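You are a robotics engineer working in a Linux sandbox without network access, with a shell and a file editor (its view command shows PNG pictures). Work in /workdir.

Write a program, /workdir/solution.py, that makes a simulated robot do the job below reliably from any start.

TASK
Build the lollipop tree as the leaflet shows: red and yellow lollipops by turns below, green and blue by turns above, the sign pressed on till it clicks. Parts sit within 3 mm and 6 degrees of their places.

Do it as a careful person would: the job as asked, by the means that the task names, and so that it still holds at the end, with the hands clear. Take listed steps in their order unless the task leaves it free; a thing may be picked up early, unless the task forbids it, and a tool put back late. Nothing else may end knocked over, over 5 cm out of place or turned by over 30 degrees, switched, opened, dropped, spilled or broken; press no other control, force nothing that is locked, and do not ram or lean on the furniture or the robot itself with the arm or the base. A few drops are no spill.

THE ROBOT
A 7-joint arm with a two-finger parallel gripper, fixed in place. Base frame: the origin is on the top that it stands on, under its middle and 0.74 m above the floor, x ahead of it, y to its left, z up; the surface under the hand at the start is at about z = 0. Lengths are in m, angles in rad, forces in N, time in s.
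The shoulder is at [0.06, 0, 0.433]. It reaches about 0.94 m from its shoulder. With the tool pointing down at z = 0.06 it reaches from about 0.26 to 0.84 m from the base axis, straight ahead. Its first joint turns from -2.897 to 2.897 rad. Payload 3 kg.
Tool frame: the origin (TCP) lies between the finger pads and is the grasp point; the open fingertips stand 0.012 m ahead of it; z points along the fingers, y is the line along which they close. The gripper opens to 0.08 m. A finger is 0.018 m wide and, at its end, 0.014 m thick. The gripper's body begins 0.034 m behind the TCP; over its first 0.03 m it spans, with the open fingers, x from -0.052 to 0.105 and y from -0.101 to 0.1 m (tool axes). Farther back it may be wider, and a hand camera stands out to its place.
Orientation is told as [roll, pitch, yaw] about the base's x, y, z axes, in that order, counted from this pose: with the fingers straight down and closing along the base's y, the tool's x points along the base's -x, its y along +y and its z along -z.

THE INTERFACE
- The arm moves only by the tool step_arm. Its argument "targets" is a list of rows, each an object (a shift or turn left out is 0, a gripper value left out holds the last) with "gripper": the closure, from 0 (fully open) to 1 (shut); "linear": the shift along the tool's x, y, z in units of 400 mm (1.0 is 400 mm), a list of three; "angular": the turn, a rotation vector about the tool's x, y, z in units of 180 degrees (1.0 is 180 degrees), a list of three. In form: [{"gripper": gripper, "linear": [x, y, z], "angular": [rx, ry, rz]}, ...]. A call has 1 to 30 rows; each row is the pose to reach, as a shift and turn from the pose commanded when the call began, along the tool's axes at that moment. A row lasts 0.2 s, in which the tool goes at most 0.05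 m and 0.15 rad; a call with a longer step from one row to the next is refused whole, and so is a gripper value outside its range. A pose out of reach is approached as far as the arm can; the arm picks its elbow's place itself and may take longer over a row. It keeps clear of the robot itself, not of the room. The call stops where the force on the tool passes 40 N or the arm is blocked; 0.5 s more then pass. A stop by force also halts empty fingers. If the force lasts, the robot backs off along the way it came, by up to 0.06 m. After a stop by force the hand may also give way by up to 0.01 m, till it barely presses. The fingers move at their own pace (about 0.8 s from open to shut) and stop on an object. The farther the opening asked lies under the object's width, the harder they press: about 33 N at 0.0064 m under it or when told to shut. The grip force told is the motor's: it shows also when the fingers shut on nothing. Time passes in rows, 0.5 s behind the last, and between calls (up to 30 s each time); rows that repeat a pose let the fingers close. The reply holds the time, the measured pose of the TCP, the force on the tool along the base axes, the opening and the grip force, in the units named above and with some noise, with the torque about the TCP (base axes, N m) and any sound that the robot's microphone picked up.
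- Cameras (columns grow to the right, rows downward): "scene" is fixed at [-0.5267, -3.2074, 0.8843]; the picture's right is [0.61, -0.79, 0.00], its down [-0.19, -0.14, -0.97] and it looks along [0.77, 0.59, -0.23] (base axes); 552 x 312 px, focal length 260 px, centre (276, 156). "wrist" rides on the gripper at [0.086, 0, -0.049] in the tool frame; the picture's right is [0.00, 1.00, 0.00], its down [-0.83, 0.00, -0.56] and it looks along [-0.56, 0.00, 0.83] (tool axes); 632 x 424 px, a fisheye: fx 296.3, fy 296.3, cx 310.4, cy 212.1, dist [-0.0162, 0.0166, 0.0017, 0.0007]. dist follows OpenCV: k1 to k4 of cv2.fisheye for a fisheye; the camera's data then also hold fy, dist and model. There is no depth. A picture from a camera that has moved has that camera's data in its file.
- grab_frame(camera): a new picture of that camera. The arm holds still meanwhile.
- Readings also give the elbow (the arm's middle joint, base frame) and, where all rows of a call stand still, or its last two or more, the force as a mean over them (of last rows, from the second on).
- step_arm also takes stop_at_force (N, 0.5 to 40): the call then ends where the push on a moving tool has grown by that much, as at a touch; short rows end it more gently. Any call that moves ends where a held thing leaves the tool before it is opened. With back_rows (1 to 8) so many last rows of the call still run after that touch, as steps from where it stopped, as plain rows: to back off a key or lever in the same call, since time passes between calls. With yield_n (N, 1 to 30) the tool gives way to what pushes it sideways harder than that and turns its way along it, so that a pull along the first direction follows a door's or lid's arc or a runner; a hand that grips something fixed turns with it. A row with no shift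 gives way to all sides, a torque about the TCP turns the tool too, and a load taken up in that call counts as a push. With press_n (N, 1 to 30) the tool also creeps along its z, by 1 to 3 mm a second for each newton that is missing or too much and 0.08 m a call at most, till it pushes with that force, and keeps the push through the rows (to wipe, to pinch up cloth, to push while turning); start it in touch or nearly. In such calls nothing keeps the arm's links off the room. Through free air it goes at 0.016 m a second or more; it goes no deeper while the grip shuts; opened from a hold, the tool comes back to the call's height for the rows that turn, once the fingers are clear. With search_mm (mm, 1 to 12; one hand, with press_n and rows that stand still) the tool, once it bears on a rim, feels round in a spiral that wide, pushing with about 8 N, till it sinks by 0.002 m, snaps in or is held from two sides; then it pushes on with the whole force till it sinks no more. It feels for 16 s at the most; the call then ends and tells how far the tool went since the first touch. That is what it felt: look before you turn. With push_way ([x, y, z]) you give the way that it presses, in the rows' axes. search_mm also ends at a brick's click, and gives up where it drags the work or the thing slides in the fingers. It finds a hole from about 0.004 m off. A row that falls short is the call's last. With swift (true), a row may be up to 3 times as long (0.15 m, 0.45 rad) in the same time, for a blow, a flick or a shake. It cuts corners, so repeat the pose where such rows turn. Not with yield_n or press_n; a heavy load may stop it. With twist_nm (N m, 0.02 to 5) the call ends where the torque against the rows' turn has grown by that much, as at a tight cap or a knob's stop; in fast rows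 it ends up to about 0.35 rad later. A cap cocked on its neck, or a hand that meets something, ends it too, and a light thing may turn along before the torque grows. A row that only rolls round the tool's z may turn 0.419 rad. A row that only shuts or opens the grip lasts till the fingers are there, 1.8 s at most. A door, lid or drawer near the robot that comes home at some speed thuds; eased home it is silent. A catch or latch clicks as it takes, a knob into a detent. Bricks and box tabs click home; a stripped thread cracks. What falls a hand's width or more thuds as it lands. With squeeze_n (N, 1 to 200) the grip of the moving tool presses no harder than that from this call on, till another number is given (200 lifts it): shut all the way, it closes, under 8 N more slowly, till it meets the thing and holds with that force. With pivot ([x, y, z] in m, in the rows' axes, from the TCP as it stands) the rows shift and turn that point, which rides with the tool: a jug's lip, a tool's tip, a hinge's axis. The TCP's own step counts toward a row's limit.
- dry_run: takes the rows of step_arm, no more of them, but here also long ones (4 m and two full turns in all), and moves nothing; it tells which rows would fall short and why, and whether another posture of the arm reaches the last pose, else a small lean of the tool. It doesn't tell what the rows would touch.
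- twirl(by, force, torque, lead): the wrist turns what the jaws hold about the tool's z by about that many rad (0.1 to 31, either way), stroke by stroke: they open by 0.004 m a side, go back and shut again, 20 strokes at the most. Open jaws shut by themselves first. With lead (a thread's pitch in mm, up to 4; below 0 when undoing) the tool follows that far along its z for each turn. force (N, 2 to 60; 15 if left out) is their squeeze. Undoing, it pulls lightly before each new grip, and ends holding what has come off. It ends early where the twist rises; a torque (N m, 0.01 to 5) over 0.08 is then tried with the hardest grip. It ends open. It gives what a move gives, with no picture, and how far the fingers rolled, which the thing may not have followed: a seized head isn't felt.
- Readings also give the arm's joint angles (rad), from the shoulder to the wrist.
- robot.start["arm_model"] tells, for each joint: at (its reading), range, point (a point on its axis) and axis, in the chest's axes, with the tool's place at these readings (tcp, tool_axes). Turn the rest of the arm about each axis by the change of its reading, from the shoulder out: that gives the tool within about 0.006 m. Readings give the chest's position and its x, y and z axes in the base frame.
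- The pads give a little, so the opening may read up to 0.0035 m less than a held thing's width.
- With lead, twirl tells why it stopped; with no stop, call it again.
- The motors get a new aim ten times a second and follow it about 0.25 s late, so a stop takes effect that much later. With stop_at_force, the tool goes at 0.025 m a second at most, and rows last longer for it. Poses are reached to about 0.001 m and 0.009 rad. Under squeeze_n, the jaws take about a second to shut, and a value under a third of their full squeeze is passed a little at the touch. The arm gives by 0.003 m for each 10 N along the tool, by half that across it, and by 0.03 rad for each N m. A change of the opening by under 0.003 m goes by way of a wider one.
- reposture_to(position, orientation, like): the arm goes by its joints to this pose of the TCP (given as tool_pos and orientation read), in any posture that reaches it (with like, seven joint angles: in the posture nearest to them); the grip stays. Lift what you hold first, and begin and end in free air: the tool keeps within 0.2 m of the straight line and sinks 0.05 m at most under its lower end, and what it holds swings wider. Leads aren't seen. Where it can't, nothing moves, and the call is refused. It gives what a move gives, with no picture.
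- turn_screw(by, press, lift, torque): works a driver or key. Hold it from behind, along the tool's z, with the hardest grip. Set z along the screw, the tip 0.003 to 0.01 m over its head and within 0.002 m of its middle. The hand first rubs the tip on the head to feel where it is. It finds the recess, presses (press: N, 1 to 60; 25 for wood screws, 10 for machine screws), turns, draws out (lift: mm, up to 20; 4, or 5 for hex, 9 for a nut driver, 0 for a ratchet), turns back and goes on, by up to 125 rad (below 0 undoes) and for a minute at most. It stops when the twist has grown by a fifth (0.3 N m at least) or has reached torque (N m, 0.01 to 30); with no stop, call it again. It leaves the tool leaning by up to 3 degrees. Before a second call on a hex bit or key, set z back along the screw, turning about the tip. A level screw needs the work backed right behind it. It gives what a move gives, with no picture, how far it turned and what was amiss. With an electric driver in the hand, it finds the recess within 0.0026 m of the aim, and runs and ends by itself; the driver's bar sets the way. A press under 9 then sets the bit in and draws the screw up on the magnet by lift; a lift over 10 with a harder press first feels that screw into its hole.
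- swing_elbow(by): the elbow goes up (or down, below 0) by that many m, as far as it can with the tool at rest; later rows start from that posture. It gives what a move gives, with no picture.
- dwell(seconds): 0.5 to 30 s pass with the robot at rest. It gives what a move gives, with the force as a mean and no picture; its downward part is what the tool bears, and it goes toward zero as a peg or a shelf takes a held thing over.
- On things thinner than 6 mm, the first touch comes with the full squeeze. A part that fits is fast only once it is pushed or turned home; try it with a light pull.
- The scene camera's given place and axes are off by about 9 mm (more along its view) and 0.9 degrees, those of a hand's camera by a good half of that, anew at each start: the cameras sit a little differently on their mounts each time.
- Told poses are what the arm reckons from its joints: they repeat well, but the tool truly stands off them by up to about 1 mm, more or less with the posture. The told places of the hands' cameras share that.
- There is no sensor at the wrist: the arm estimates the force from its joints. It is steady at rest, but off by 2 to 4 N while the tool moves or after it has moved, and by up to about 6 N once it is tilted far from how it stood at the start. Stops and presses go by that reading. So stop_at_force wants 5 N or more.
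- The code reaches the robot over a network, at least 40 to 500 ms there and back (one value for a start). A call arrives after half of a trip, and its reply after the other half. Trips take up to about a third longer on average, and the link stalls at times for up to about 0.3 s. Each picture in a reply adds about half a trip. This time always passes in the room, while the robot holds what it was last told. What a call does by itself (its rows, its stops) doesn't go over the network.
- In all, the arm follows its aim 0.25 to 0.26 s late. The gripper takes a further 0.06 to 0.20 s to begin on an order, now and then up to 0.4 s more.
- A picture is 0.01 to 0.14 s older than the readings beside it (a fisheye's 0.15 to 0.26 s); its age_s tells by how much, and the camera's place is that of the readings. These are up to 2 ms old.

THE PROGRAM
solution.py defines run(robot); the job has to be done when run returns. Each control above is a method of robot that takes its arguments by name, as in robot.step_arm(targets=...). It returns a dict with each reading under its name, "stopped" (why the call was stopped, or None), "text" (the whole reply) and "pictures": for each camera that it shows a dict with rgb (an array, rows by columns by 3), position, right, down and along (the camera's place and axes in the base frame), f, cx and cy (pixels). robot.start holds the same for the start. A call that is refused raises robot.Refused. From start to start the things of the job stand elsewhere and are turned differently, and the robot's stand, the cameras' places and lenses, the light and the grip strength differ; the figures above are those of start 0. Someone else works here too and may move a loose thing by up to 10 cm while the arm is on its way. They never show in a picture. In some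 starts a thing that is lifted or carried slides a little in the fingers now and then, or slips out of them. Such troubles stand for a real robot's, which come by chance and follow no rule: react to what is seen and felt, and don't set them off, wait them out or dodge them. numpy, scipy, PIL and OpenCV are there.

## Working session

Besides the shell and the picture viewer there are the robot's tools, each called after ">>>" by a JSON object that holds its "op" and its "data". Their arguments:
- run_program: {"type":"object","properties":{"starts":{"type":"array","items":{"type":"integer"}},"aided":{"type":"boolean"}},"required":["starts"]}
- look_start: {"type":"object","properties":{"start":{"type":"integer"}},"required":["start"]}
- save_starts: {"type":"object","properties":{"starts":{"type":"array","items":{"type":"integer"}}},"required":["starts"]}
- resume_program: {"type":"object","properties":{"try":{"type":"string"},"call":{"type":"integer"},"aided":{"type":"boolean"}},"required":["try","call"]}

Start 0 reads:
clock: 0.0
tool_pos: [0.4751, 0.2968, 0.3467]
orientation: [0.0, 0.0, 0.0]
contact_force: [0.0, 0.0, 0.0]
moment: [0.0, 0.0, 0.0]
finger_gap: 0.08
grip_force: 0.0
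joint angles: [0.609, -0.003, 0.012, 2.307, 0.0, 0.838, 0.621]
elbow: [0.126, 0.047, 0.749]
chest position: [0.0001, -0.0, 0.4331]
chest axes: [[1.0, 0.0, 0.0], [0.0, 1.0, 0.0], [0.0, 0.0, 1.0]]
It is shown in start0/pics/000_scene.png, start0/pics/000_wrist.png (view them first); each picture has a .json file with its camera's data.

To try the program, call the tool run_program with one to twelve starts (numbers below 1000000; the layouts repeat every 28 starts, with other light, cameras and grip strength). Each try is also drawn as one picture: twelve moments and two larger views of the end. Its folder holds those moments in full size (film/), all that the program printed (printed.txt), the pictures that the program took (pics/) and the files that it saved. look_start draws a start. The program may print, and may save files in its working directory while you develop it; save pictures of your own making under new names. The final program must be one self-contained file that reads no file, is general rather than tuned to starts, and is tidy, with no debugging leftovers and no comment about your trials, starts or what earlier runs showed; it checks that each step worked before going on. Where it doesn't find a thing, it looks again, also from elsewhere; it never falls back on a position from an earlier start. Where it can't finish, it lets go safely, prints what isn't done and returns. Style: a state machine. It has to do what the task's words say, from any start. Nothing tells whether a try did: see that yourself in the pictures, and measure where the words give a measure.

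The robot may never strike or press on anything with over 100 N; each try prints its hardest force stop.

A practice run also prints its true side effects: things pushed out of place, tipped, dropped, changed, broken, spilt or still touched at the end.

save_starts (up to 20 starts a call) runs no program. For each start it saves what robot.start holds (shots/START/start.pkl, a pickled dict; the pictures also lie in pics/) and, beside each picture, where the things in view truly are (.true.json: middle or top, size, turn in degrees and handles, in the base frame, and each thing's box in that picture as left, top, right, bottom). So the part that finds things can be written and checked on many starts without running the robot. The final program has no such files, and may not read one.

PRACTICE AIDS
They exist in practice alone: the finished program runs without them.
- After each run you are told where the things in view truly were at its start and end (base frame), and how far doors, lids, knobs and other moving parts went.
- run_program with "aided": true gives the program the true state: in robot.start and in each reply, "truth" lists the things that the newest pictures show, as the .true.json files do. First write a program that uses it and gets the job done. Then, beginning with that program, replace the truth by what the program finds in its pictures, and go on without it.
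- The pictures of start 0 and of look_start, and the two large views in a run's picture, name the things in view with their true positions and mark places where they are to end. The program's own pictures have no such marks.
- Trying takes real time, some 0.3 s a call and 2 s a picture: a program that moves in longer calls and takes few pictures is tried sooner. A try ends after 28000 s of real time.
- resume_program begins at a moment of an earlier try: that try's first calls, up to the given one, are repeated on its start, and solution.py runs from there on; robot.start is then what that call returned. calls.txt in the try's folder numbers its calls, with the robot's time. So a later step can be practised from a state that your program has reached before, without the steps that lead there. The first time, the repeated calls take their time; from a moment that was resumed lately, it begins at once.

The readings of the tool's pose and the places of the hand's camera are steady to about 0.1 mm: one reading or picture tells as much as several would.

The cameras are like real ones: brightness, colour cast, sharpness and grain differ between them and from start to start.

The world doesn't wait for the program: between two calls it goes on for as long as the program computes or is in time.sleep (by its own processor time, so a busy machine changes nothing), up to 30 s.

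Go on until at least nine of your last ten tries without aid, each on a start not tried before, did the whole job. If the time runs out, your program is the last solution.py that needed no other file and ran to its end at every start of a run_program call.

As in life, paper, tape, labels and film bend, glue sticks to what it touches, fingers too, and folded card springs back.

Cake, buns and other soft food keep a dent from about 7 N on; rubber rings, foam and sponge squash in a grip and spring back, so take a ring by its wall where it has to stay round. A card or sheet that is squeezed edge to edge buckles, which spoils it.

```bash
cd /workdir; ls -laR . | head -50; cat start0/pics/*.json; nproc; free -g; python3 -c "import cv2, numpy, scipy; print(cv2.__version__, numpy.__version__, scipy.__version__)"
```

```text
.:
total 16
drwxr-xr-x  4 agent agent 4096 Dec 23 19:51 .
drwxr-xr-x 22 root  root  4096 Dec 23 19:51 ..
drwxr-xr-x  2 agent agent 4096 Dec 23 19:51 pics
drwxr-xr-x  3 agent agent 4096 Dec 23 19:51 start0

./pics:
total 8
drwxr-xr-x 2 agent agent 4096 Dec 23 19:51 .
drwxr-xr-x 4 agent agent 4096 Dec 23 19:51 ..

./start0:
total 12
drwxr-xr-x 3 agent agent 4096 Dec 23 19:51 .
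drwxr-xr-x 4 agent agent 4096 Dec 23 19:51 ..
drwxr-xr-x 2 agent agent 4096 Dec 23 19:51 pics

./start0/pics:
total 680
drwxr-xr-x 2 agent agent   4096 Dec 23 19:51 .
drwxr-xr-x 3 agent agent   4096 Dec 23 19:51 ..
-rw-r--r-- 1 agent agent    199 Jan  1  1970 000_scene.json
-rw-r--r-- 1 agent agent 259651 Jan  1  1970 000_scene.png
-rw-r--r-- 1 agent agent    266 Jan  1  1970 000_wrist.json
-rw-r--r-- 1 agent agent 417463 Jan  1  1970 000_wrist.png
{"position": [-0.5267, -3.2074, 0.8843], "right": [0.6078, -0.7941, 0.0], "down": [-0.1857, -0.1421, -0.9723], "along": [0.7721, 0.5909, -0.2339], "f": 259.9, "cx": 276.0, "cy": 156.0, "age_s": 0.05}{"position": [0.3893, 0.2965, 0.3953], "right": [0.0004, 1.0, 0.0003], "down": [0.826, -0.0004, 0.5636], "along": [0.5636, 0.0, -0.826], "f": 296.3, "cx": 310.4, "cy": 212.1, "fy": 296.3, "dist": [-0.0162, 0.0166, 0.0017, 0.0007], "model": "fisheye", "age_s": 0.191}2
               total        used        free      shared  buff/cache   available
Mem:               3           0           3           0           0           3
Swap:              0           0           0
4.12.0 2.3.5 1.16.1
```

View /workdir/start0/pics/000_scene.png

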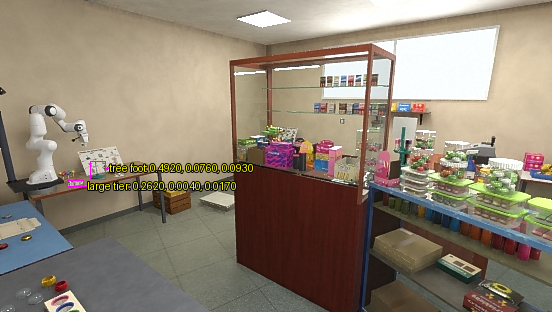

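View /workdir/start0/pics/000_wrist.png

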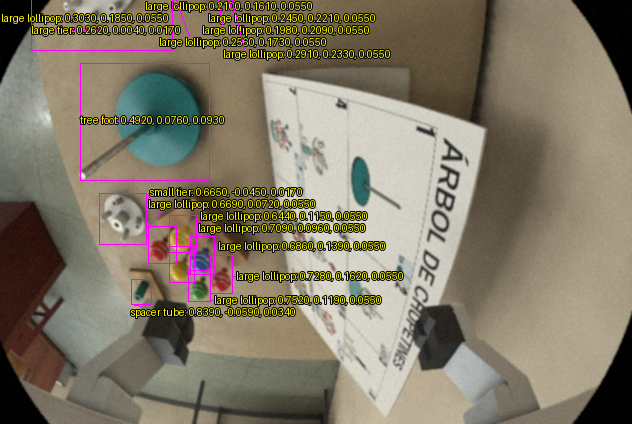

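>>> {"op": "save_starts", "data": {"starts": [0,1,2,3,4,5,6,7,8,9,10,11,12,13]}}

```text
shots/0: start.pkl, pics/000_scene.true.json, pics/000_wrist.true.json
shots/1: start.pkl, pics/000_scene.true.json, pics/000_wrist.true.json
shots/2: start.pkl, pics/000_scene.true.json, pics/000_wrist.true.json
shots/3: start.pkl, pics/000_scene.true.json, pics/000_wrist.true.json
shots/4: start.pkl, pics/000_scene.true.json, pics/000_wrist.true.json
shots/5: start.pkl, pics/000_scene.true.json, pics/000_wrist.true.json
shots/6: start.pkl, pics/000_scene.true.json, pics/000_wrist.true.json
shots/7: start.pkl, pics/000_scene.true.json, pics/000_wrist.true.json
shots/8: start.pkl, pics/000_scene.true.json, pics/000_wrist.true.json
shots/9: start.pkl, pics/000_scene.true.json, pics/000_wrist.true.json
shots/10: start.pkl, pics/000_scene.true.json, pics/000_wrist.true.json
shots/11: start.pkl, pics/000_scene.true.json, pics/000_wrist.true.json
shots/12: start.pkl, pics/000_scene.true.json, pics/000_wrist.true.json
shots/13: start.pkl, pics/000_scene.true.json, pics/000_wrist.true.json
```

>>> {"op": "look_start", "data": {"start": 1}}

```text
clock: 0.0
tool_pos: [0.3342, -0.3969, 0.3148]
orientation: [0.0, 0.0, 0.002]
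contact_force: [0.0, 0.0, 0.0]
moment: [0.0, 0.0, 0.0]
finger_gap: 0.0801
grip_force: 0.2
joint angles: [-0.951, -0.023, -0.014, 2.428, -0.002, 0.737, -0.967]
elbow: [0.1031, -0.0621, 0.7509]
chest position: [-0.0001, 0.0001, 0.4331]
chest axes: [[1.0, 0.0002, 0.0], [-0.0002, 1.0, 0.0], [0.0, 0.0, 1.0]]
pictures: runs/002_start1/pics/000_scene.png, runs/002_start1/pics/000_wrist.png
```

```bash
cd /workdir; ls -R shots/0; cat shots/0/pics/000_wrist.true.json; echo; cat shots/0/pics/000_scene.true.json; python3 -c "
import pickle
d=pickle.load(open('shots/0/start.pkl','rb'))
for k,v in d.items():
    if k!='pictures': print(k, v)
print(d['pictures']['wrist'].keys())
"
```

```text
shots/0:
pics
start.pkl

shots/0/pics:
000_scene.json
000_scene.png
000_scene.true.json
000_wrist.json
000_wrist.png
000_wrist.true.json
{"time_s": 0.0, "things": [{"name": "tree foot", "centre": [0.492, 0.076, 0.093], "size": [0.144, 0.144, 0.185], "yaw": 13.0, "tilt": 0, "foot_top_z": [0.0, 0.185], "box": [80, 63, 209, 180]}, {"name": "large lollipop", "centre": [0.21, 0.161, 0.055], "size": [0.032, 0.031, 0.1], "yaw": 14.0, "tilt": 0, "foot_top_z": [0.005, 0.105], "box": [145, -119, 210, -75]}, {"name": "large lollipop", "centre": [0.709, 0.096, 0.055], "size": [0.032, 0.031, 0.1], "yaw": 69.0, "tilt": 1, "foot_top_z": [0.005, 0.105], "box": [169, 246, 194, 282]}, {"name": "large lollipop", "centre": [0.245, 0.221, 0.055], "size": [0.032, 0.031, 0.1], "yaw": 94.0, "tilt": 0, "foot_top_z": [0.005, 0.105], "box": [208, -111, 257, -66]}, {"name": "large lollipop", "centre": [0.644, 0.115, 0.055], "size": [0.032, 0.031, 0.1], "yaw": 149.0, "tilt": 0, "foot_top_z": [0.005, 0.105], "box": [169, 215, 196, 252]}, {"name": "large lollipop", "centre": [0.728, 0.162, 0.055], "size": [0.032, 0.031, 0.1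], "yaw": -171.0, "tilt": 0, "foot_top_z": [0.005, 0.105], "box": [210, 255, 232, 293]}, {"name": "large lollipop", "centre": [0.303, 0.185, 0.055], "size": [0.032, 0.031, 0.1], "yaw": -146.0, "tilt": 0, "foot_top_z": [0.005, 0.105], "box": [175, -57, 225, -16]}, {"name": "large lollipop", "centre": [0.669, 0.072, 0.055], "size": [0.032, 0.031, 0.1], "yaw": -91.0, "tilt": 0, "foot_top_z": [0.005, 0.105], "box": [148, 226, 176, 263]}, {"name": "large lollipop", "centre": [0.198, 0.209, 0.055], "size": [0.032, 0.031, 0.1], "yaw": -66.0, "tilt": 0, "foot_top_z": [0.005, 0.105], "box": [202, -124, 243, -102]}, {"name": "large tier", "centre": [0.262, 0.004, 0.017], "size": [0.138, 0.138, 0.034], "yaw": -18.0, "tilt": 0, "foot_top_z": [0.0, 0.034], "box": [31, -94, 172, 50]}, {"name": "large lollipop", "centre": [0.752, 0.119, 0.055], "size": [0.032, 0.031, 0.1], "yaw": 29.0, "tilt": 0, "foot_top_z": [0.005, 0.105], "box": [188, 270, 210, 301]}, {"name": "large lollipop", "centre": [0.256, 0.173, 0.055], "size": [0.032, 0.031, 0.1], "yaw": 54.0, "tilt": 1, "foot_top_z": [0.005, 0.105], "box": [159, -97, 220, -47]}, {"name": "large lollipop", "centre": [0.291, 0.233, 0.055], "size": [0.032, 0.031, 0.1], "yaw": 94.0, "tilt": 0, "foot_top_z": [0.005, 0.105], "box": [223, -71, 265, -34]}, {"name": "large lollipop", "centre": [0.686, 0.139, 0.055], "size": [0.032, 0.031, 0.1], "yaw": 149.0, "tilt": 0, "foot_top_z": [0.005, 0.105], "box": [190, 236, 214, 274]}, {"name": "small tier", "centre": [0.665, -0.045, 0.017], "size": [0.096, 0.096, 0.034], "yaw": -10.0, "tilt": 0, "foot_top_z": [0.0, 0.034], "box": [99, 193, 146, 244]}, {"name": "spacer tube", "centre": [0.839, -0.059, 0.034], "size": [0.022, 0.022, 0.044], "yaw": 2.0, "tilt": 0, "foot_top_z": [0.012, 0.056], "box": [131, 279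, 151, 304]}]}
{"time_s": 0.0, "things": [{"name": "tree foot", "centre": [0.492, 0.076, 0.093], "size": [0.144, 0.144, 0.185], "yaw": 13.0, "tilt": 0, "foot_top_z": [0.0, 0.185], "box": [90, 161, 105, 179]}, {"name": "large lollipop", "centre": [0.21, 0.161, 0.055], "size": [0.032, 0.031, 0.1], "yaw": 14.0, "tilt": 0, "foot_top_z": [0.005, 0.105]}, {"name": "large lollipop", "centre": [0.709, 0.096, 0.055], "size": [0.032, 0.031, 0.1], "yaw": 69.0, "tilt": 1, "foot_top_z": [0.005, 0.105]}, {"name": "large lollipop", "centre": [0.245, 0.221, 0.055], "size": [0.032, 0.031, 0.1], "yaw": 94.0, "tilt": 0, "foot_top_z": [0.005, 0.105]}, {"name": "large lollipop", "centre": [0.644, 0.115, 0.055], "size": [0.032, 0.031, 0.1], "yaw": 149.0, "tilt": 0, "foot_top_z": [0.005, 0.105]}, {"name": "large lollipop", "centre": [0.728, 0.162, 0.055], "size": [0.032, 0.031, 0.1], "yaw": -171.0, "tilt": 0, "foot_top_z": [0.005, 0.105]}, {"name": "large lollipop", "centre": [0.303, 0.185, 0.055], "size": [0.032, 0.031, 0.1], "yaw": -146.0, "tilt": 0, "foot_top_z": [0.005, 0.105]}, {"name": "large lollipop", "centre": [0.669, 0.072, 0.055], "size": [0.032, 0.031, 0.1], "yaw": -91.0, "tilt": 0, "foot_top_z": [0.005, 0.105]}, {"name": "large lollipop", "centre": [0.198, 0.209, 0.055], "size": [0.032, 0.031, 0.1], "yaw": -66.0, "tilt": 0, "foot_top_z": [0.005, 0.105]}, {"name": "large tier", "centre": [0.262, 0.004, 0.017], "size": [0.138, 0.138, 0.034], "yaw": -18.0, "tilt": 0, "foot_top_z": [0.0, 0.034], "box": [67, 180, 83, 186]}, {"name": "large lollipop", "centre": [0.752, 0.119, 0.055], "size": [0.032, 0.031, 0.1], "yaw": 29.0, "tilt": 0, "foot_top_z": [0.005, 0.105]}, {"name": "large lollipop", "centre": [0.256, 0.173, 0.055], "size": [0.032, 0.031, 0.1], "yaw": 54.0, "tilt": 1, "foot_top_z":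 [0.005, 0.105]}, {"name": "large lollipop", "centre": [0.291, 0.233, 0.055], "size": [0.032, 0.031, 0.1], "yaw": 94.0, "tilt": 0, "foot_top_z": [0.005, 0.105]}, {"name": "large lollipop", "centre": [0.686, 0.139, 0.055], "size": [0.032, 0.031, 0.1], "yaw": 149.0, "tilt": 0, "foot_top_z": [0.005, 0.105]}, {"name": "small tier", "centre": [0.665, -0.045, 0.017], "size": [0.096, 0.096, 0.034], "yaw": -10.0, "tilt": 0, "foot_top_z": [0.0, 0.034]}, {"name": "spacer tube", "centre": [0.839, -0.059, 0.034], "size": [0.022, 0.022, 0.044], "yaw": 2.0, "tilt": 0, "foot_top_z": [0.012, 0.056]}]}stopped None
text clock: 0.0
tool_pos: [0.4751, 0.2968, 0.3467]
orientation: [0.0, 0.0, 0.0]
contact_force: [0.0, 0.0, 0.0]
moment: [0.0, 0.0, 0.0]
finger_gap: 0.08
grip_force: 0.0
joint angles: [0.609, -0.003, 0.012, 2.307, 0.0, 0.838, 0.621]
elbow: [0.126, 0.047, 0.749]
chest position: [0.0001, -0.0, 0.4331]
chest axes: [[1.0, 0.0, 0.0], [0.0, 1.0, 0.0], [0.0, 0.0, 1.0]]
clock 0.0
tool_pos [0.4751, 0.2968, 0.3467]
orientation [0.0, 0.0, 0.0]
contact_force [0.0, 0.0, 0.0]
moment [0.0, 0.0, 0.0]
finger_gap 0.08
grip_force 0.0
joint angles [0.609, -0.003, 0.012, 2.307, 0.0, 0.838, 0.621]
elbow [0.126, 0.047, 0.749]
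chest position [0.0001, -0.0, 0.4331]
chest axes [[1.0, 0.0, 0.0], [0.0, 1.0, 0.0], [0.0, 0.0, 1.0]]
arm_model {'at': [0.6086, -0.00367, 0.01222, 2.30733, 0.0, 0.83706, 0.62081], 'range': [[-2.86234, 2.86234], [-1.72788, 1.72788], [-2.86234, 2.86234], [0.10472, 3.03687], [-2.86234, 2.86234], [-0.57596, 3.12414], [-3.64774, 2.07694]], 'point': [[0.06, 0.0, 0.0], [0.06, 0.0, 0.0], [0.0591, -0.0007, 0.316], [0.1262, 0.0473, 0.3163], [0.4032, 0.2454, 0.1207], [0.4032, 0.2454, 0.1207], [0.4749, 0.2966, 0.0138]], 'axis': [[0.0, 0.0, 1.0], [-0.5717, 0.8205, 0.0], [-0.003, -0.0021, 1.0], [-0.5816, 0.8135, 0.0], [0.6046, 0.4322, -0.6691], [-0.5816, 0.8134, -0.0001], [0.0007, 0.0004, -1.0]], 'slides': [False, False, False, False, False, False, False], 'tcp': [0.475, 0.2967, -0.0862], 'tool_axes': [[-1.0, 0.0001, -0.0007], [0.0001, 1.0, 0.0004], [0.0007, 0.0004, -1.0]]}
dict_keys(['position', 'right', 'down', 'along', 'f', 'cx', 'cy', 'fy', 'dist', 'model', 'age_s', 'rgb'])
```

View /workdir/runs/002_start1/pics/000_wrist.png

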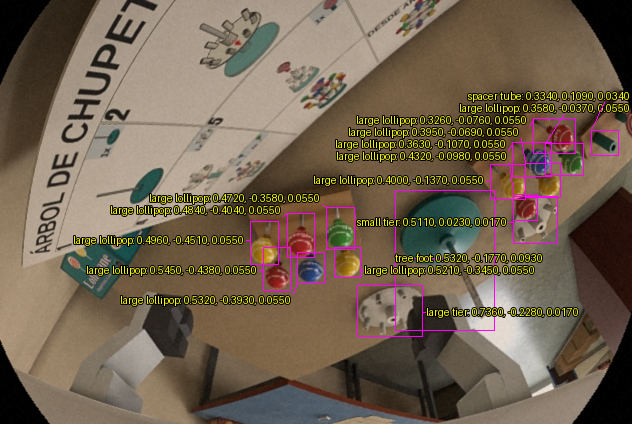

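```bash
cd /workdir; mkdir -p tmp; cat > tools_montage.py <<'EOF'
import sys, cv2, numpy as np
def montage(files, out, cols=2, scale=1.0):
    ims=[cv2.imread(f) for f in files]
    ims=[cv2.resize(i,None,fx=scale,fy=scale,interpolation=cv2.INTER_CUBIC) for i in ims]
    for i,f in zip(ims,files): cv2.putText(i,f[-34:],(5,15),0,0.45,(0,255,255),1)
    while len(ims)%cols: ims.append(np.zeros_like(ims[0]))
    cv2.imwrite(out,np.vstack([np.hstack(ims[r:r+cols]) for r in range(0,len(ims),cols)]))
if __name__=='__main__':
    montage(sys.argv[4:],sys.argv[1],int(sys.argv[2]),float(sys.argv[3]))
EOF
python3 tools_montage.py tmp/m1.png 3 1 shots/{0,2,3,4,5,6,7,8,9}/pics/000_wrist.png
python3 - <<'EOF'
import json,pickle
for s in range(14):
    d=pickle.load(open(f'shots/{s}/start.pkl','rb'))
    print(s,d['tool_pos'],d['orientation'])
    T={}
    for c in ['wrist','scene']:
        for t in json.load(open(f'shots/{s}/pics/000_{c}.true.json'))['things']:
            T[(t['name'],tuple(t['centre']))]=t
    n=0
    for k,t in T.items():
        if 'lolli' in k[0]: n+=1; continue
        print('    ',t['name'],t['centre'],t['size'],t['yaw'],t['tilt'],t['foot_top_z'])
    print('    lollies',n, set((t['name'],tuple(t['size'])) for t in T.values() if 'lolli' in t['name']))
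EOF
```

```text
0 [0.4751, 0.2968, 0.3467] [0.0, 0.0, 0.0]
     tree foot [0.492, 0.076, 0.093] [0.144, 0.144, 0.185] 13.0 0 [0.0, 0.185]
     large tier [0.262, 0.004, 0.017] [0.138, 0.138, 0.034] -18.0 0 [0.0, 0.034]
     small tier [0.665, -0.045, 0.017] [0.096, 0.096, 0.034] -10.0 0 [0.0, 0.034]
     spacer tube [0.839, -0.059, 0.034] [0.022, 0.022, 0.044] 2.0 0 [0.012, 0.056]
    lollies 12 {('large lollipop', (0.032, 0.031, 0.1))}
1 [0.3342, -0.3969, 0.3148] [0.0, 0.0, 0.002]
     tree foot [0.532, -0.177, 0.093] [0.144, 0.144, 0.185] 130.0 0 [0.0, 0.185]
     large tier [0.736, -0.228, 0.017] [0.138, 0.138, 0.034] 126.0 0 [0.0, 0.034]
     small tier [0.511, 0.023, 0.017] [0.096, 0.096, 0.034] 141.0 0 [0.0, 0.034]
     spacer tube [0.334, 0.109, 0.034] [0.022, 0.022, 0.044] 137.0 0 [0.012, 0.056]
    lollies 12 {('large lollipop', (0.032, 0.031, 0.1))}
2 [0.3952, -0.2425, 0.2842] [0.0, 0.0, 0.002]
     tree foot [0.531, -0.127, 0.093] [0.144, 0.144, 0.185] 154.0 0 [0.0, 0.185]
     large tier [0.725, -0.277, 0.017] [0.138, 0.138, 0.034] 163.0 0 [0.0, 0.034]
     small tier [0.47, 0.032, 0.017] [0.096, 0.096, 0.034] 135.0 0 [0.0, 0.034]
     spacer tube [0.36, 0.082, 0.034] [0.022, 0.022, 0.044] 114.0 0 [0.012, 0.056]
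    lollies 12 {('large lollipop', (0.032, 0.031, 0.1))}
3 [0.5221, 0.064, 0.3267] [0.002, 0.002, -0.003]
     tree foot [0.548, -0.159, 0.093] [0.144, 0.144, 0.185] 117.0 0 [0.0, 0.185]
     large tier [0.75, -0.266, 0.017] [0.138, 0.138, 0.034] 129.0 0 [0.0, 0.034]
     small tier [0.44, 0.028, 0.017] [0.096, 0.096, 0.034] 149.0 0 [0.0, 0.034]
     spacer tube [0.398, 0.154, 0.034] [0.022, 0.022, 0.044] 129.0 0 [0.012, 0.056]
     swirl sign [0.353, 0.208, 0.051] [0.056, 0.019, 0.078] -171.0 0 [0.012, 0.09]
     peg board [0.376, 0.181, 0.013] [0.14, 0.06, 0.026] 129.0 0 [0.0, 0.026]
    lollies 10 {('large lollipop', (0.032, 0.031, 0.1)), ('lollipop block', (0.144, 0.096, 0.03))}
4 [0.4779, 0.0819, 0.2765] [0.0, 0.0, 0.0]
     tree foot [0.548, -0.152, 0.093] [0.144, 0.144, 0.185] 142.0 0 [0.0, 0.185]
     large tier [0.731, -0.223, 0.017] [0.138, 0.138, 0.034] 145.0 0 [0.0, 0.034]
     small tier [0.467, -0.003, 0.017] [0.096, 0.096, 0.034] 125.0 0 [0.0, 0.034]
     spacer tube [0.388, 0.179, 0.034] [0.022, 0.022, 0.044] 150.0 0 [0.012, 0.056]
    lollies 12 {('large lollipop', (0.032, 0.031, 0.1))}
5 [0.4048, -0.2677, 0.2925] [0.0, 0.0, 0.0]
     tree foot [0.555, -0.125, 0.093] [0.144, 0.144, 0.185] 125.0 0 [0.0, 0.185]
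     large tier [0.755, -0.258, 0.017] [0.138, 0.138, 0.034] 121.0 0 [0.0, 0.034]
     small tier [0.388, 0.029, 0.017] [0.096, 0.096, 0.034] 106.0 0 [0.0, 0.034]
     spacer tube [0.32, 0.14, 0.034] [0.022, 0.022, 0.044] 147.0 0 [0.012, 0.056]
    lollies 12 {('large lollipop', (0.032, 0.031, 0.1))}
6 [0.0392, 0.4598, 0.2935] [0.003, 0.0, 0.0]
     tree foot [0.342, 0.433, 0.093] [0.144, 0.144, 0.185] 50.0 0 [0.0, 0.185]
     large tier [0.221, 0.179, 0.017] [0.138, 0.138, 0.034] 44.0 0 [0.0, 0.034]
     small tier [0.536, 0.449, 0.017] [0.096, 0.096, 0.034] 51.0 0 [0.0, 0.034]
     spacer tube [0.602, 0.546, 0.034] [0.022, 0.022, 0.044] 21.0 0 [0.012, 0.056]
    lollies 12 {('large lollipop', (0.032, 0.031, 0.1))}
7 [0.4787, -0.0781, 0.3409] [0.0, 0.0, 0.0]
     tree foot [0.49, 0.089, 0.093] [0.144, 0.144, 0.185] -3.0 0 [0.0, 0.185]
     large tier [0.272, 0.021, 0.017] [0.138, 0.138, 0.034] -30.0 0 [0.0, 0.034]
     small tier [0.63, -0.004, 0.017] [0.096, 0.096, 0.034] 1.0 0 [0.0, 0.034]
     spacer tube [0.744, -0.02, 0.034] [0.022, 0.022, 0.044] -3.0 0 [0.012, 0.056]
     swirl sign [0.814, -0.024, 0.051] [0.056, 0.019, 0.078] 57.0 0 [0.012, 0.09]
    lollies 10 {('large lollipop', (0.032, 0.031, 0.1))}
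8 [0.3855, -0.3303, 0.3336] [0.0, 0.0, 0.0]
     tree foot [0.527, -0.154, 0.093] [0.144, 0.144, 0.185] 150.0 0 [0.0, 0.185]
     large tier [0.734, -0.264, 0.017] [0.138, 0.138, 0.034] 152.0 0 [0.0, 0.034]
     small tier [0.447, 0.022, 0.017] [0.096, 0.096, 0.034] 144.0 0 [0.0, 0.034]
     spacer tube [0.354, 0.13, 0.034] [0.022, 0.022, 0.044] 134.0 0 [0.012, 0.056]
    lollies 12 {('large lollipop', (0.032, 0.031, 0.1))}
9 [0.3027, 0.3267, 0.2477] [0.001, 0.0, 0.001]
     tree foot [0.474, 0.133, 0.093] [0.144, 0.144, 0.185] -9.0 0 [0.0, 0.185]
     large tier [0.286, 0.052, 0.017] [0.138, 0.138, 0.034] 4.0 0 [0.0, 0.034]
     small tier [0.665, -0.003, 0.017] [0.096, 0.096, 0.034] 23.0 0 [0.0, 0.034]
     spacer tube [0.819, 0.032, 0.034] [0.022, 0.022, 0.044] -16.0 0 [0.012, 0.056]
    lollies 12 {('large lollipop', (0.032, 0.031, 0.1))}
10 [0.2921, 0.3341, 0.2495] [-0.002, 0.0, 0.0]
     tree foot [0.471, 0.279, 0.093] [0.144, 0.144, 0.185] 161.0 0 [0.0, 0.185]
     large tier [0.724, 0.299, 0.017] [0.138, 0.138, 0.034] -141.0 0 [0.0, 0.034]
     small tier [0.29, 0.274, 0.017] [0.096, 0.096, 0.034] -179.0 0 [0.0, 0.034]
     spacer tube [0.165, 0.287, 0.034] [0.022, 0.022, 0.044] 158.0 0 [0.012, 0.056]
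     swirl sign [0.1, 0.314, 0.051] [0.056, 0.019, 0.078] -142.0 0 [0.012, 0.09]
     peg board [0.133, 0.3, 0.013] [0.14, 0.06, 0.026] 158.0 0 [0.0, 0.026]
    lollies 10 {('large lollipop', (0.032, 0.031, 0.1))}
11 [0.5186, 0.2106, 0.3371] [0.0, 0.0, -0.002]
     tree foot [0.508, 0.061, 0.093] [0.144, 0.144, 0.185] -26.0 0 [0.0, 0.185]
     large tier [0.284, -0.063, 0.017] [0.138, 0.138, 0.034] 11.0 0 [0.0, 0.034]
     small tier [0.702, -0.046, 0.017] [0.096, 0.096, 0.034] -2.0 0 [0.0, 0.034]
     spacer tube [0.844, -0.064, 0.034] [0.022, 0.022, 0.044] 20.0 0 [0.012, 0.056]
     swirl sign [0.909, -0.04, 0.051] [0.056, 0.019, 0.078] 80.0 0 [0.012, 0.09]
     leaflet [0.645, 0.323, 0.133] [0.42, 0.193, 0.265] 9.0 0 [0.0, 0.265]
    lollies 10 {('large lollipop', (0.032, 0.031, 0.1))}
12 [0.4782, -0.0823, 0.2961] [0.0, 0.0, 0.0]
     tree foot [0.454, 0.063, 0.093] [0.144, 0.144, 0.185] 8.0 0 [0.0, 0.185]
     large tier [0.258, 0.059, 0.017] [0.138, 0.138, 0.034] 20.0 0 [0.0, 0.034]
     small tier [0.661, -0.026, 0.017] [0.096, 0.096, 0.034] 15.0 0 [0.0, 0.034]
     spacer tube [0.824, 0.11, 0.034] [0.022, 0.022, 0.044] -24.0 0 [0.012, 0.056]
     swirl sign [0.888, 0.082, 0.051] [0.056, 0.019, 0.078] 36.0 0 [0.012, 0.09]
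    lollies 9 {('large lollipop', (0.032, 0.031, 0.1)), ('lollipop block', (0.144, 0.096, 0.03))}
13 [0.2646, 0.4107, 0.3057] [0.0, 0.0, 0.0]
     tree foot [0.458, 0.119, 0.093] [0.144, 0.144, 0.185] 10.0 0 [0.0, 0.185]
     large tier [0.286, -0.005, 0.017] [0.138, 0.138, 0.034] 2.0 0 [0.0, 0.034]
     small tier [0.659, 0.094, 0.017] [0.096, 0.096, 0.034] 0.0 0 [0.0, 0.034]
     spacer tube [0.787, 0.093, 0.034] [0.022, 0.022, 0.044] -16.0 0 [0.012, 0.056]
    lollies 12 {('large lollipop', (0.032, 0.031, 0.1))}
```

View /workdir/tmp/m1.png

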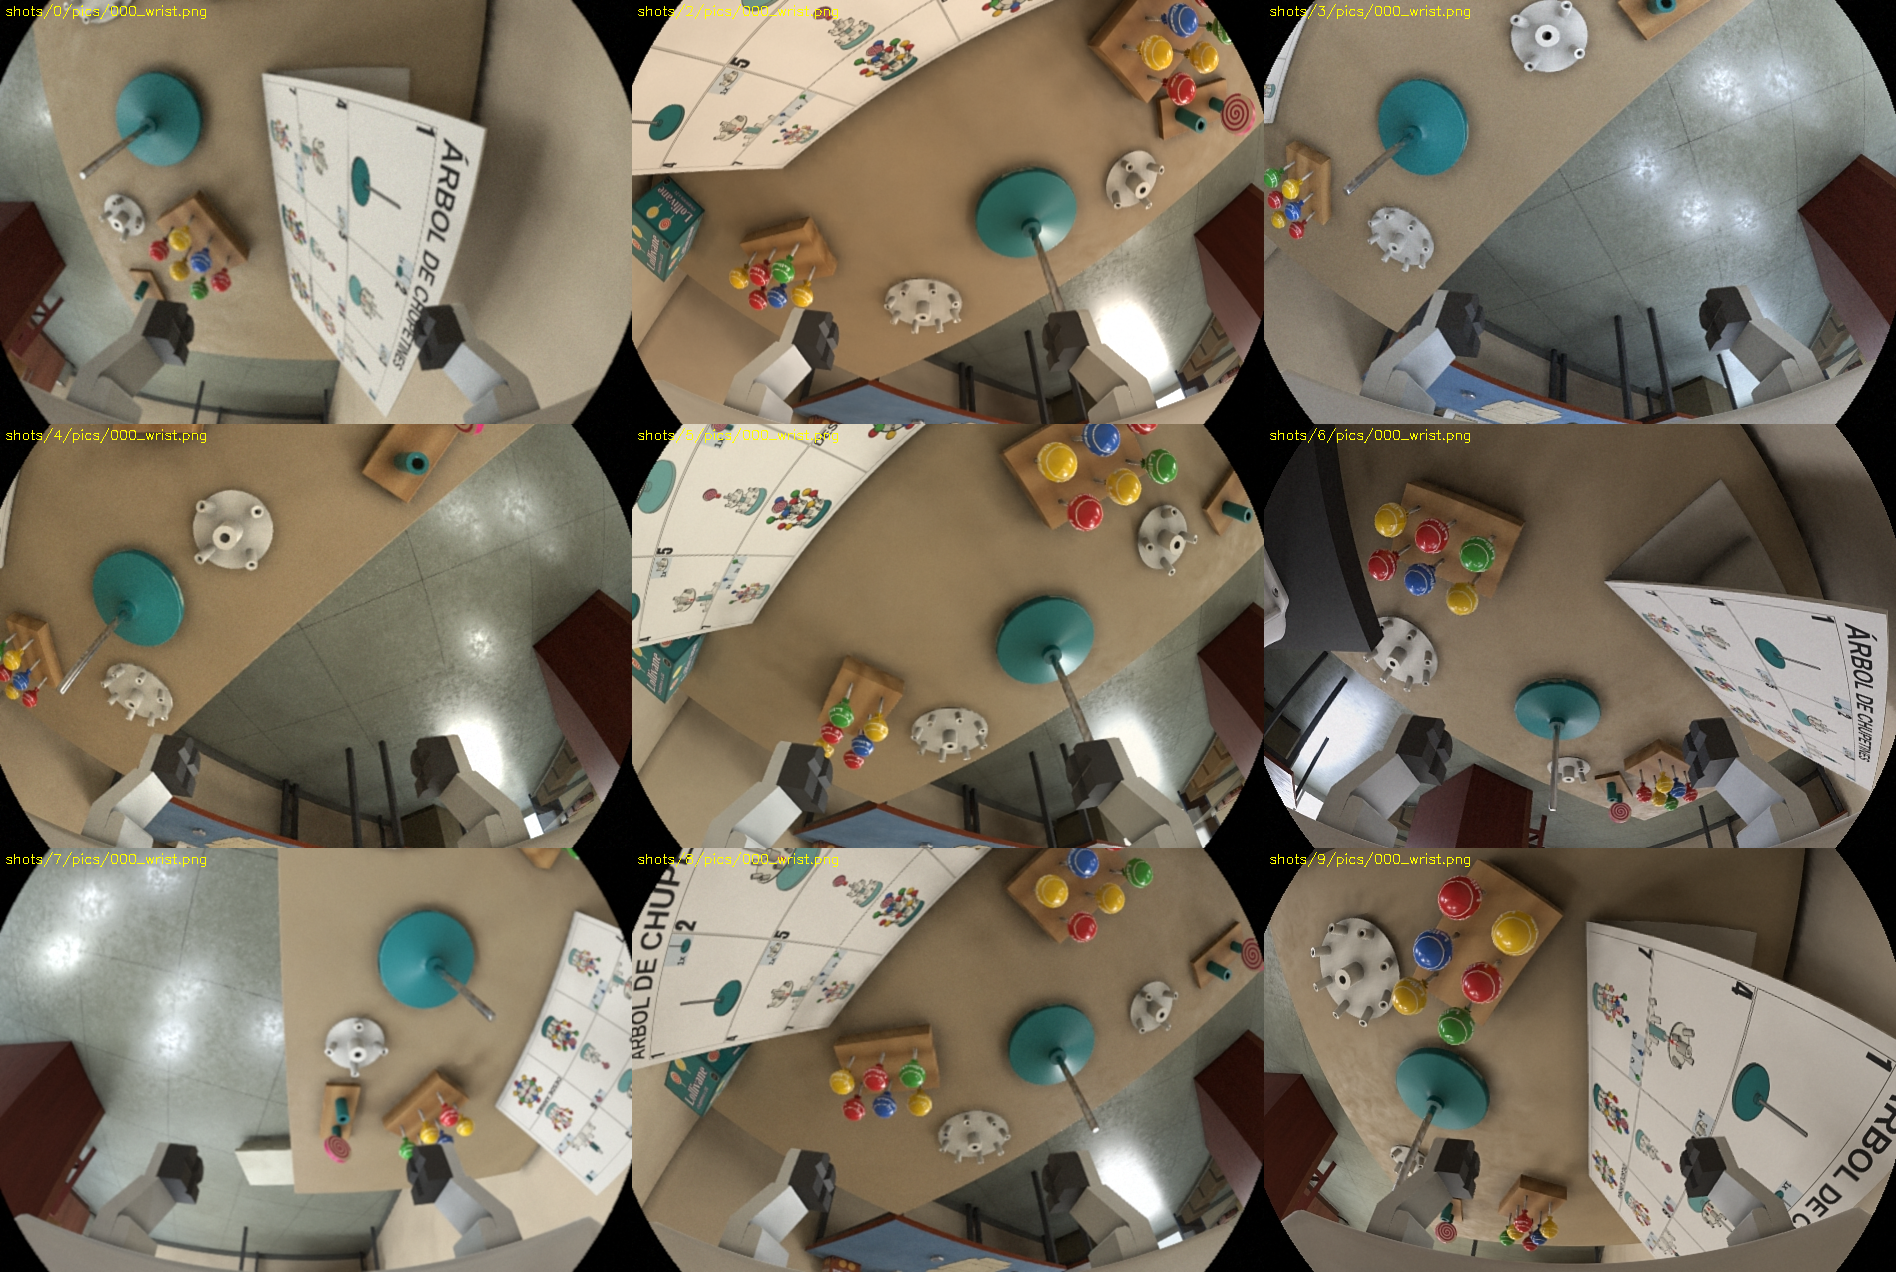

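>>> {"op": "save_starts", "data": {"starts": [14,15,16,17,18,19,20,21,22,23,24,25,26,27]}}

```text
shots/14: start.pkl, pics/000_scene.true.json, pics/000_wrist.true.json
shots/15: start.pkl, pics/000_scene.true.json, pics/000_wrist.true.json
start 16: the simulator could not run this start; take another
shots/17: start.pkl, pics/000_scene.true.json, pics/000_wrist.true.json
shots/18: start.pkl, pics/000_scene.true.json, pics/000_wrist.true.json
shots/19: start.pkl, pics/000_scene.true.json, pics/000_wrist.true.json
shots/20: start.pkl, pics/000_scene.true.json, pics/000_wrist.true.json
shots/21: start.pkl, pics/000_scene.true.json, pics/000_wrist.true.json
shots/22: start.pkl, pics/000_scene.true.json, pics/000_wrist.true.json
shots/23: start.pkl, pics/000_scene.true.json, pics/000_wrist.true.json
shots/24: start.pkl, pics/000_scene.true.json, pics/000_wrist.true.json
shots/25: start.pkl, pics/000_scene.true.json, pics/000_wrist.true.json
shots/26: start.pkl, pics/000_scene.true.json, pics/000_wrist.true.json
shots/27: start.pkl, pics/000_scene.true.json, pics/000_wrist.true.json
```

```bash
cd /workdir; python3 - <<'EOF'
import json,pickle
import numpy as np
try:
    import matplotlib
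    print('mpl',matplotlib.__version__)
except Exception as e: print(e)
for s in range(28):
    d=pickle.load(open(f'shots/{s}/start.pkl','rb'))
    T={}
    for c in ['wrist','scene']:
        for t in json.load(open(f'shots/{s}/pics/000_{c}.true.json'))['things']:
            T[(t['name'],tuple(t['centre']))]=t
    print(s,d['tool_pos'], ' | '.join(f"{t['name']} {t['centre'][0]:.2f},{t['centre'][1]:.2f} r{np.hypot(*t['centre'][:2]):.2f} y{t['yaw']:.0f}" for t in T.values() if t['name']!='large lollipop'))
EOF
pip list 2>/dev/null | head -50
```

```text
No module named 'matplotlib'
0 [0.4751, 0.2968, 0.3467] tree foot 0.49,0.08 r0.50 y13 | large tier 0.26,0.00 r0.26 y-18 | small tier 0.67,-0.04 r0.67 y-10 | spacer tube 0.84,-0.06 r0.84 y2
1 [0.3342, -0.3969, 0.3148] tree foot 0.53,-0.18 r0.56 y130 | large tier 0.74,-0.23 r0.77 y126 | small tier 0.51,0.02 r0.51 y141 | spacer tube 0.33,0.11 r0.35 y137
2 [0.3952, -0.2425, 0.2842] tree foot 0.53,-0.13 r0.55 y154 | large tier 0.72,-0.28 r0.78 y163 | small tier 0.47,0.03 r0.47 y135 | spacer tube 0.36,0.08 r0.37 y114
3 [0.5221, 0.064, 0.3267] tree foot 0.55,-0.16 r0.57 y117 | large tier 0.75,-0.27 r0.80 y129 | small tier 0.44,0.03 r0.44 y149 | spacer tube 0.40,0.15 r0.43 y129 | swirl sign 0.35,0.21 r0.41 y-171 | peg board 0.38,0.18 r0.42 y129 | lollipop block 0.23,-0.06 r0.24 y108
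4 [0.4779, 0.0819, 0.2765] tree foot 0.55,-0.15 r0.57 y142 | large tier 0.73,-0.22 r0.76 y145 | small tier 0.47,-0.00 r0.47 y125 | spacer tube 0.39,0.18 r0.43 y150
5 [0.4048, -0.2677, 0.2925] tree foot 0.56,-0.12 r0.57 y125 | large tier 0.76,-0.26 r0.80 y121 | small tier 0.39,0.03 r0.39 y106 | spacer tube 0.32,0.14 r0.35 y147
6 [0.0392, 0.4598, 0.2935] tree foot 0.34,0.43 r0.55 y50 | large tier 0.22,0.18 r0.28 y44 | small tier 0.54,0.45 r0.70 y51 | spacer tube 0.60,0.55 r0.81 y21
7 [0.4787, -0.0781, 0.3409] tree foot 0.49,0.09 r0.50 y-3 | large tier 0.27,0.02 r0.27 y-30 | small tier 0.63,-0.00 r0.63 y1 | spacer tube 0.74,-0.02 r0.74 y-3 | swirl sign 0.81,-0.02 r0.81 y57
8 [0.3855, -0.3303, 0.3336] tree foot 0.53,-0.15 r0.55 y150 | large tier 0.73,-0.26 r0.78 y152 | small tier 0.45,0.02 r0.45 y144 | spacer tube 0.35,0.13 r0.38 y134
9 [0.3027, 0.3267, 0.2477] tree foot 0.47,0.13 r0.49 y-9 | large tier 0.29,0.05 r0.29 y4 | small tier 0.67,-0.00 r0.67 y23 | spacer tube 0.82,0.03 r0.82 y-16
10 [0.2921, 0.3341, 0.2495] tree foot 0.47,0.28 r0.55 y161 | large tier 0.72,0.30 r0.78 y-141 | small tier 0.29,0.27 r0.40 y-179 | spacer tube 0.17,0.29 r0.33 y158 | swirl sign 0.10,0.31 r0.33 y-142 | peg board 0.13,0.30 r0.33 y158
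11 [0.5186, 0.2106, 0.3371] tree foot 0.51,0.06 r0.51 y-26 | large tier 0.28,-0.06 r0.29 y11 | small tier 0.70,-0.05 r0.70 y-2 | spacer tube 0.84,-0.06 r0.85 y20 | swirl sign 0.91,-0.04 r0.91 y80 | leaflet 0.65,0.32 r0.72 y9
12 [0.4782, -0.0823, 0.2961] tree foot 0.45,0.06 r0.46 y8 | large tier 0.26,0.06 r0.26 y20 | small tier 0.66,-0.03 r0.66 y15 | spacer tube 0.82,0.11 r0.83 y-24 | swirl sign 0.89,0.08 r0.89 y36 | lollipop block 0.68,0.15 r0.70 y-7
13 [0.2646, 0.4107, 0.3057] tree foot 0.46,0.12 r0.47 y10 | large tier 0.29,-0.01 r0.29 y2 | small tier 0.66,0.09 r0.67 y0 | spacer tube 0.79,0.09 r0.79 y-16
14 [0.5093, 0.1286, 0.3437] tree foot 0.55,-0.18 r0.58 y140 | large tier 0.72,-0.28 r0.77 y118 | small tier 0.48,0.01 r0.48 y120 | spacer tube 0.43,0.15 r0.45 y131
15 [0.4679, -0.1286, 0.3377] tree foot 0.52,0.29 r0.59 y-179 | large tier 0.72,0.33 r0.79 y147 | small tier 0.33,0.34 r0.48 y-164 | leaflet 0.44,-0.10 r0.45 y179Traceback (most recent call last):
  File "<stdin>", line 8, in <module>
FileNotFoundError: [Errno 2] No such file or directory: 'shots/16/start.pkl'
```

```bash
cd /workdir; python3 - <<'EOF'
import json,pickle
import numpy as np
for s in range(17,28):
    d=pickle.load(open(f'shots/{s}/start.pkl','rb'))
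    T={}
    for c in ['wrist','scene']:
        for t in json.load(open(f'shots/{s}/pics/000_{c}.true.json'))['things']:
            T[(t['name'],tuple(t['centre']))]=t
    print(s,d['tool_pos'], ' | '.join(f"{t['name']} {t['centre'][0]:.2f},{t['centre'][1]:.2f} r{np.hypot(*t['centre'][:2]):.2f} y{t['yaw']:.0f}" for t in T.values() if t['name']!='large lollipop'))
EOF
python3 -m pip list 2>/dev/null | head -50; python3 --version; which gcc g++ cc; python3 tools_montage.py tmp/m1.png 3 1 shots/{10,11,12,15,17,18,19,20,21}/pics/000_wrist.png;  python3 tools_montage.py tmp/m2.png 3 1 shots/{0,1,6,10,15,17,18,19,20}/pics/000_scene.png
```

```text
17 [0.4677, 0.1292, 0.3251] tree foot 0.57,-0.14 r0.59 y146 | large tier 0.74,-0.25 r0.78 y142 | small tier 0.46,0.07 r0.47 y135 | spacer tube 0.34,0.14 r0.36 y121
18 [0.4534, -0.0754, 0.3062] tree foot 0.55,-0.11 r0.56 y149 | large tier 0.72,-0.23 r0.76 y104 | small tier 0.46,0.07 r0.46 y118 | spacer tube 0.37,0.17 r0.40 y139
19 [0.3656, -0.3294, 0.2878] tree foot 0.52,-0.15 r0.54 y133 | large tier 0.70,-0.31 r0.77 y145 | small tier 0.45,0.02 r0.45 y118 | spacer tube 0.36,0.13 r0.39 y149
20 [0.4598, -0.1556, 0.3221] tree foot 0.48,-0.16 r0.51 y140 | large tier 0.72,-0.28 r0.77 y110 | small tier 0.52,0.02 r0.52 y125 | spacer tube 0.39,0.13 r0.41 y157
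21 [0.4806, -0.0644, 0.2889] tree foot 0.56,-0.12 r0.58 y118 | large tier 0.69,-0.29 r0.75 y154 | small tier 0.43,0.07 r0.44 y117 | spacer tube 0.30,0.03 r0.30 y135
22 [0.4512, 0.1771, 0.3077] tree foot 0.49,0.07 r0.50 y15 | large tier 0.29,-0.03 r0.29 y26 | small tier 0.68,-0.07 r0.68 y-31 | leaflet 0.62,0.34 r0.71 y10
23 [0.3059, -0.3088, 0.3466] tree foot 0.53,-0.15 r0.55 y149 | large tier 0.71,-0.26 r0.76 y119 | small tier 0.45,0.01 r0.45 y123 | spacer tube 0.38,0.10 r0.39 y123
24 [0.4828, -0.044, 0.3172] tree foot 0.54,0.02 r0.54 y8 | large tier 0.32,-0.02 r0.32 y3 | small tier 0.70,-0.06 r0.70 y14 | spacer tube 0.84,-0.09 r0.84 y38 | swirl sign 0.89,-0.04 r0.89 y98
25 [0.4724, -0.1092, 0.3368] tree foot 0.50,0.04 r0.50 y11 | large tier 0.29,-0.07 r0.30 y-3 | small tier 0.70,-0.08 r0.70 y3 | spacer tube 0.85,0.07 r0.86 y-1
26 [0.3236, 0.3429, 0.2694] tree foot 0.52,0.08 r0.53 y-26 | large tier 0.28,-0.01 r0.28 y-12 | small tier 0.70,0.00 r0.70 y22 | swirl sign 0.89,0.03 r0.89 y66
27 [0.4601, -0.0139, 0.2887] tree foot 0.51,0.07 r0.51 y-23 | large tier 0.29,-0.04 r0.29 y28 | small tier 0.74,-0.04 r0.74 y25 | spacer tube 0.87,0.03 r0.87 y-31 | swirl sign 0.93,-0.01 r0.93 y29
Python 3.13.15which: no gcc in (/usr/local/sbin:/usr/local/bin:/usr/sbin:/usr/bin:/sbin:/bin)
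which: no g++ in (/usr/local/sbin:/usr/local/bin:/usr/sbin:/usr/bin:/sbin:/bin)
which: no cc in (/usr/local/sbin:/usr/local/bin:/usr/sbin:/usr/bin:/sbin:/bin)
```

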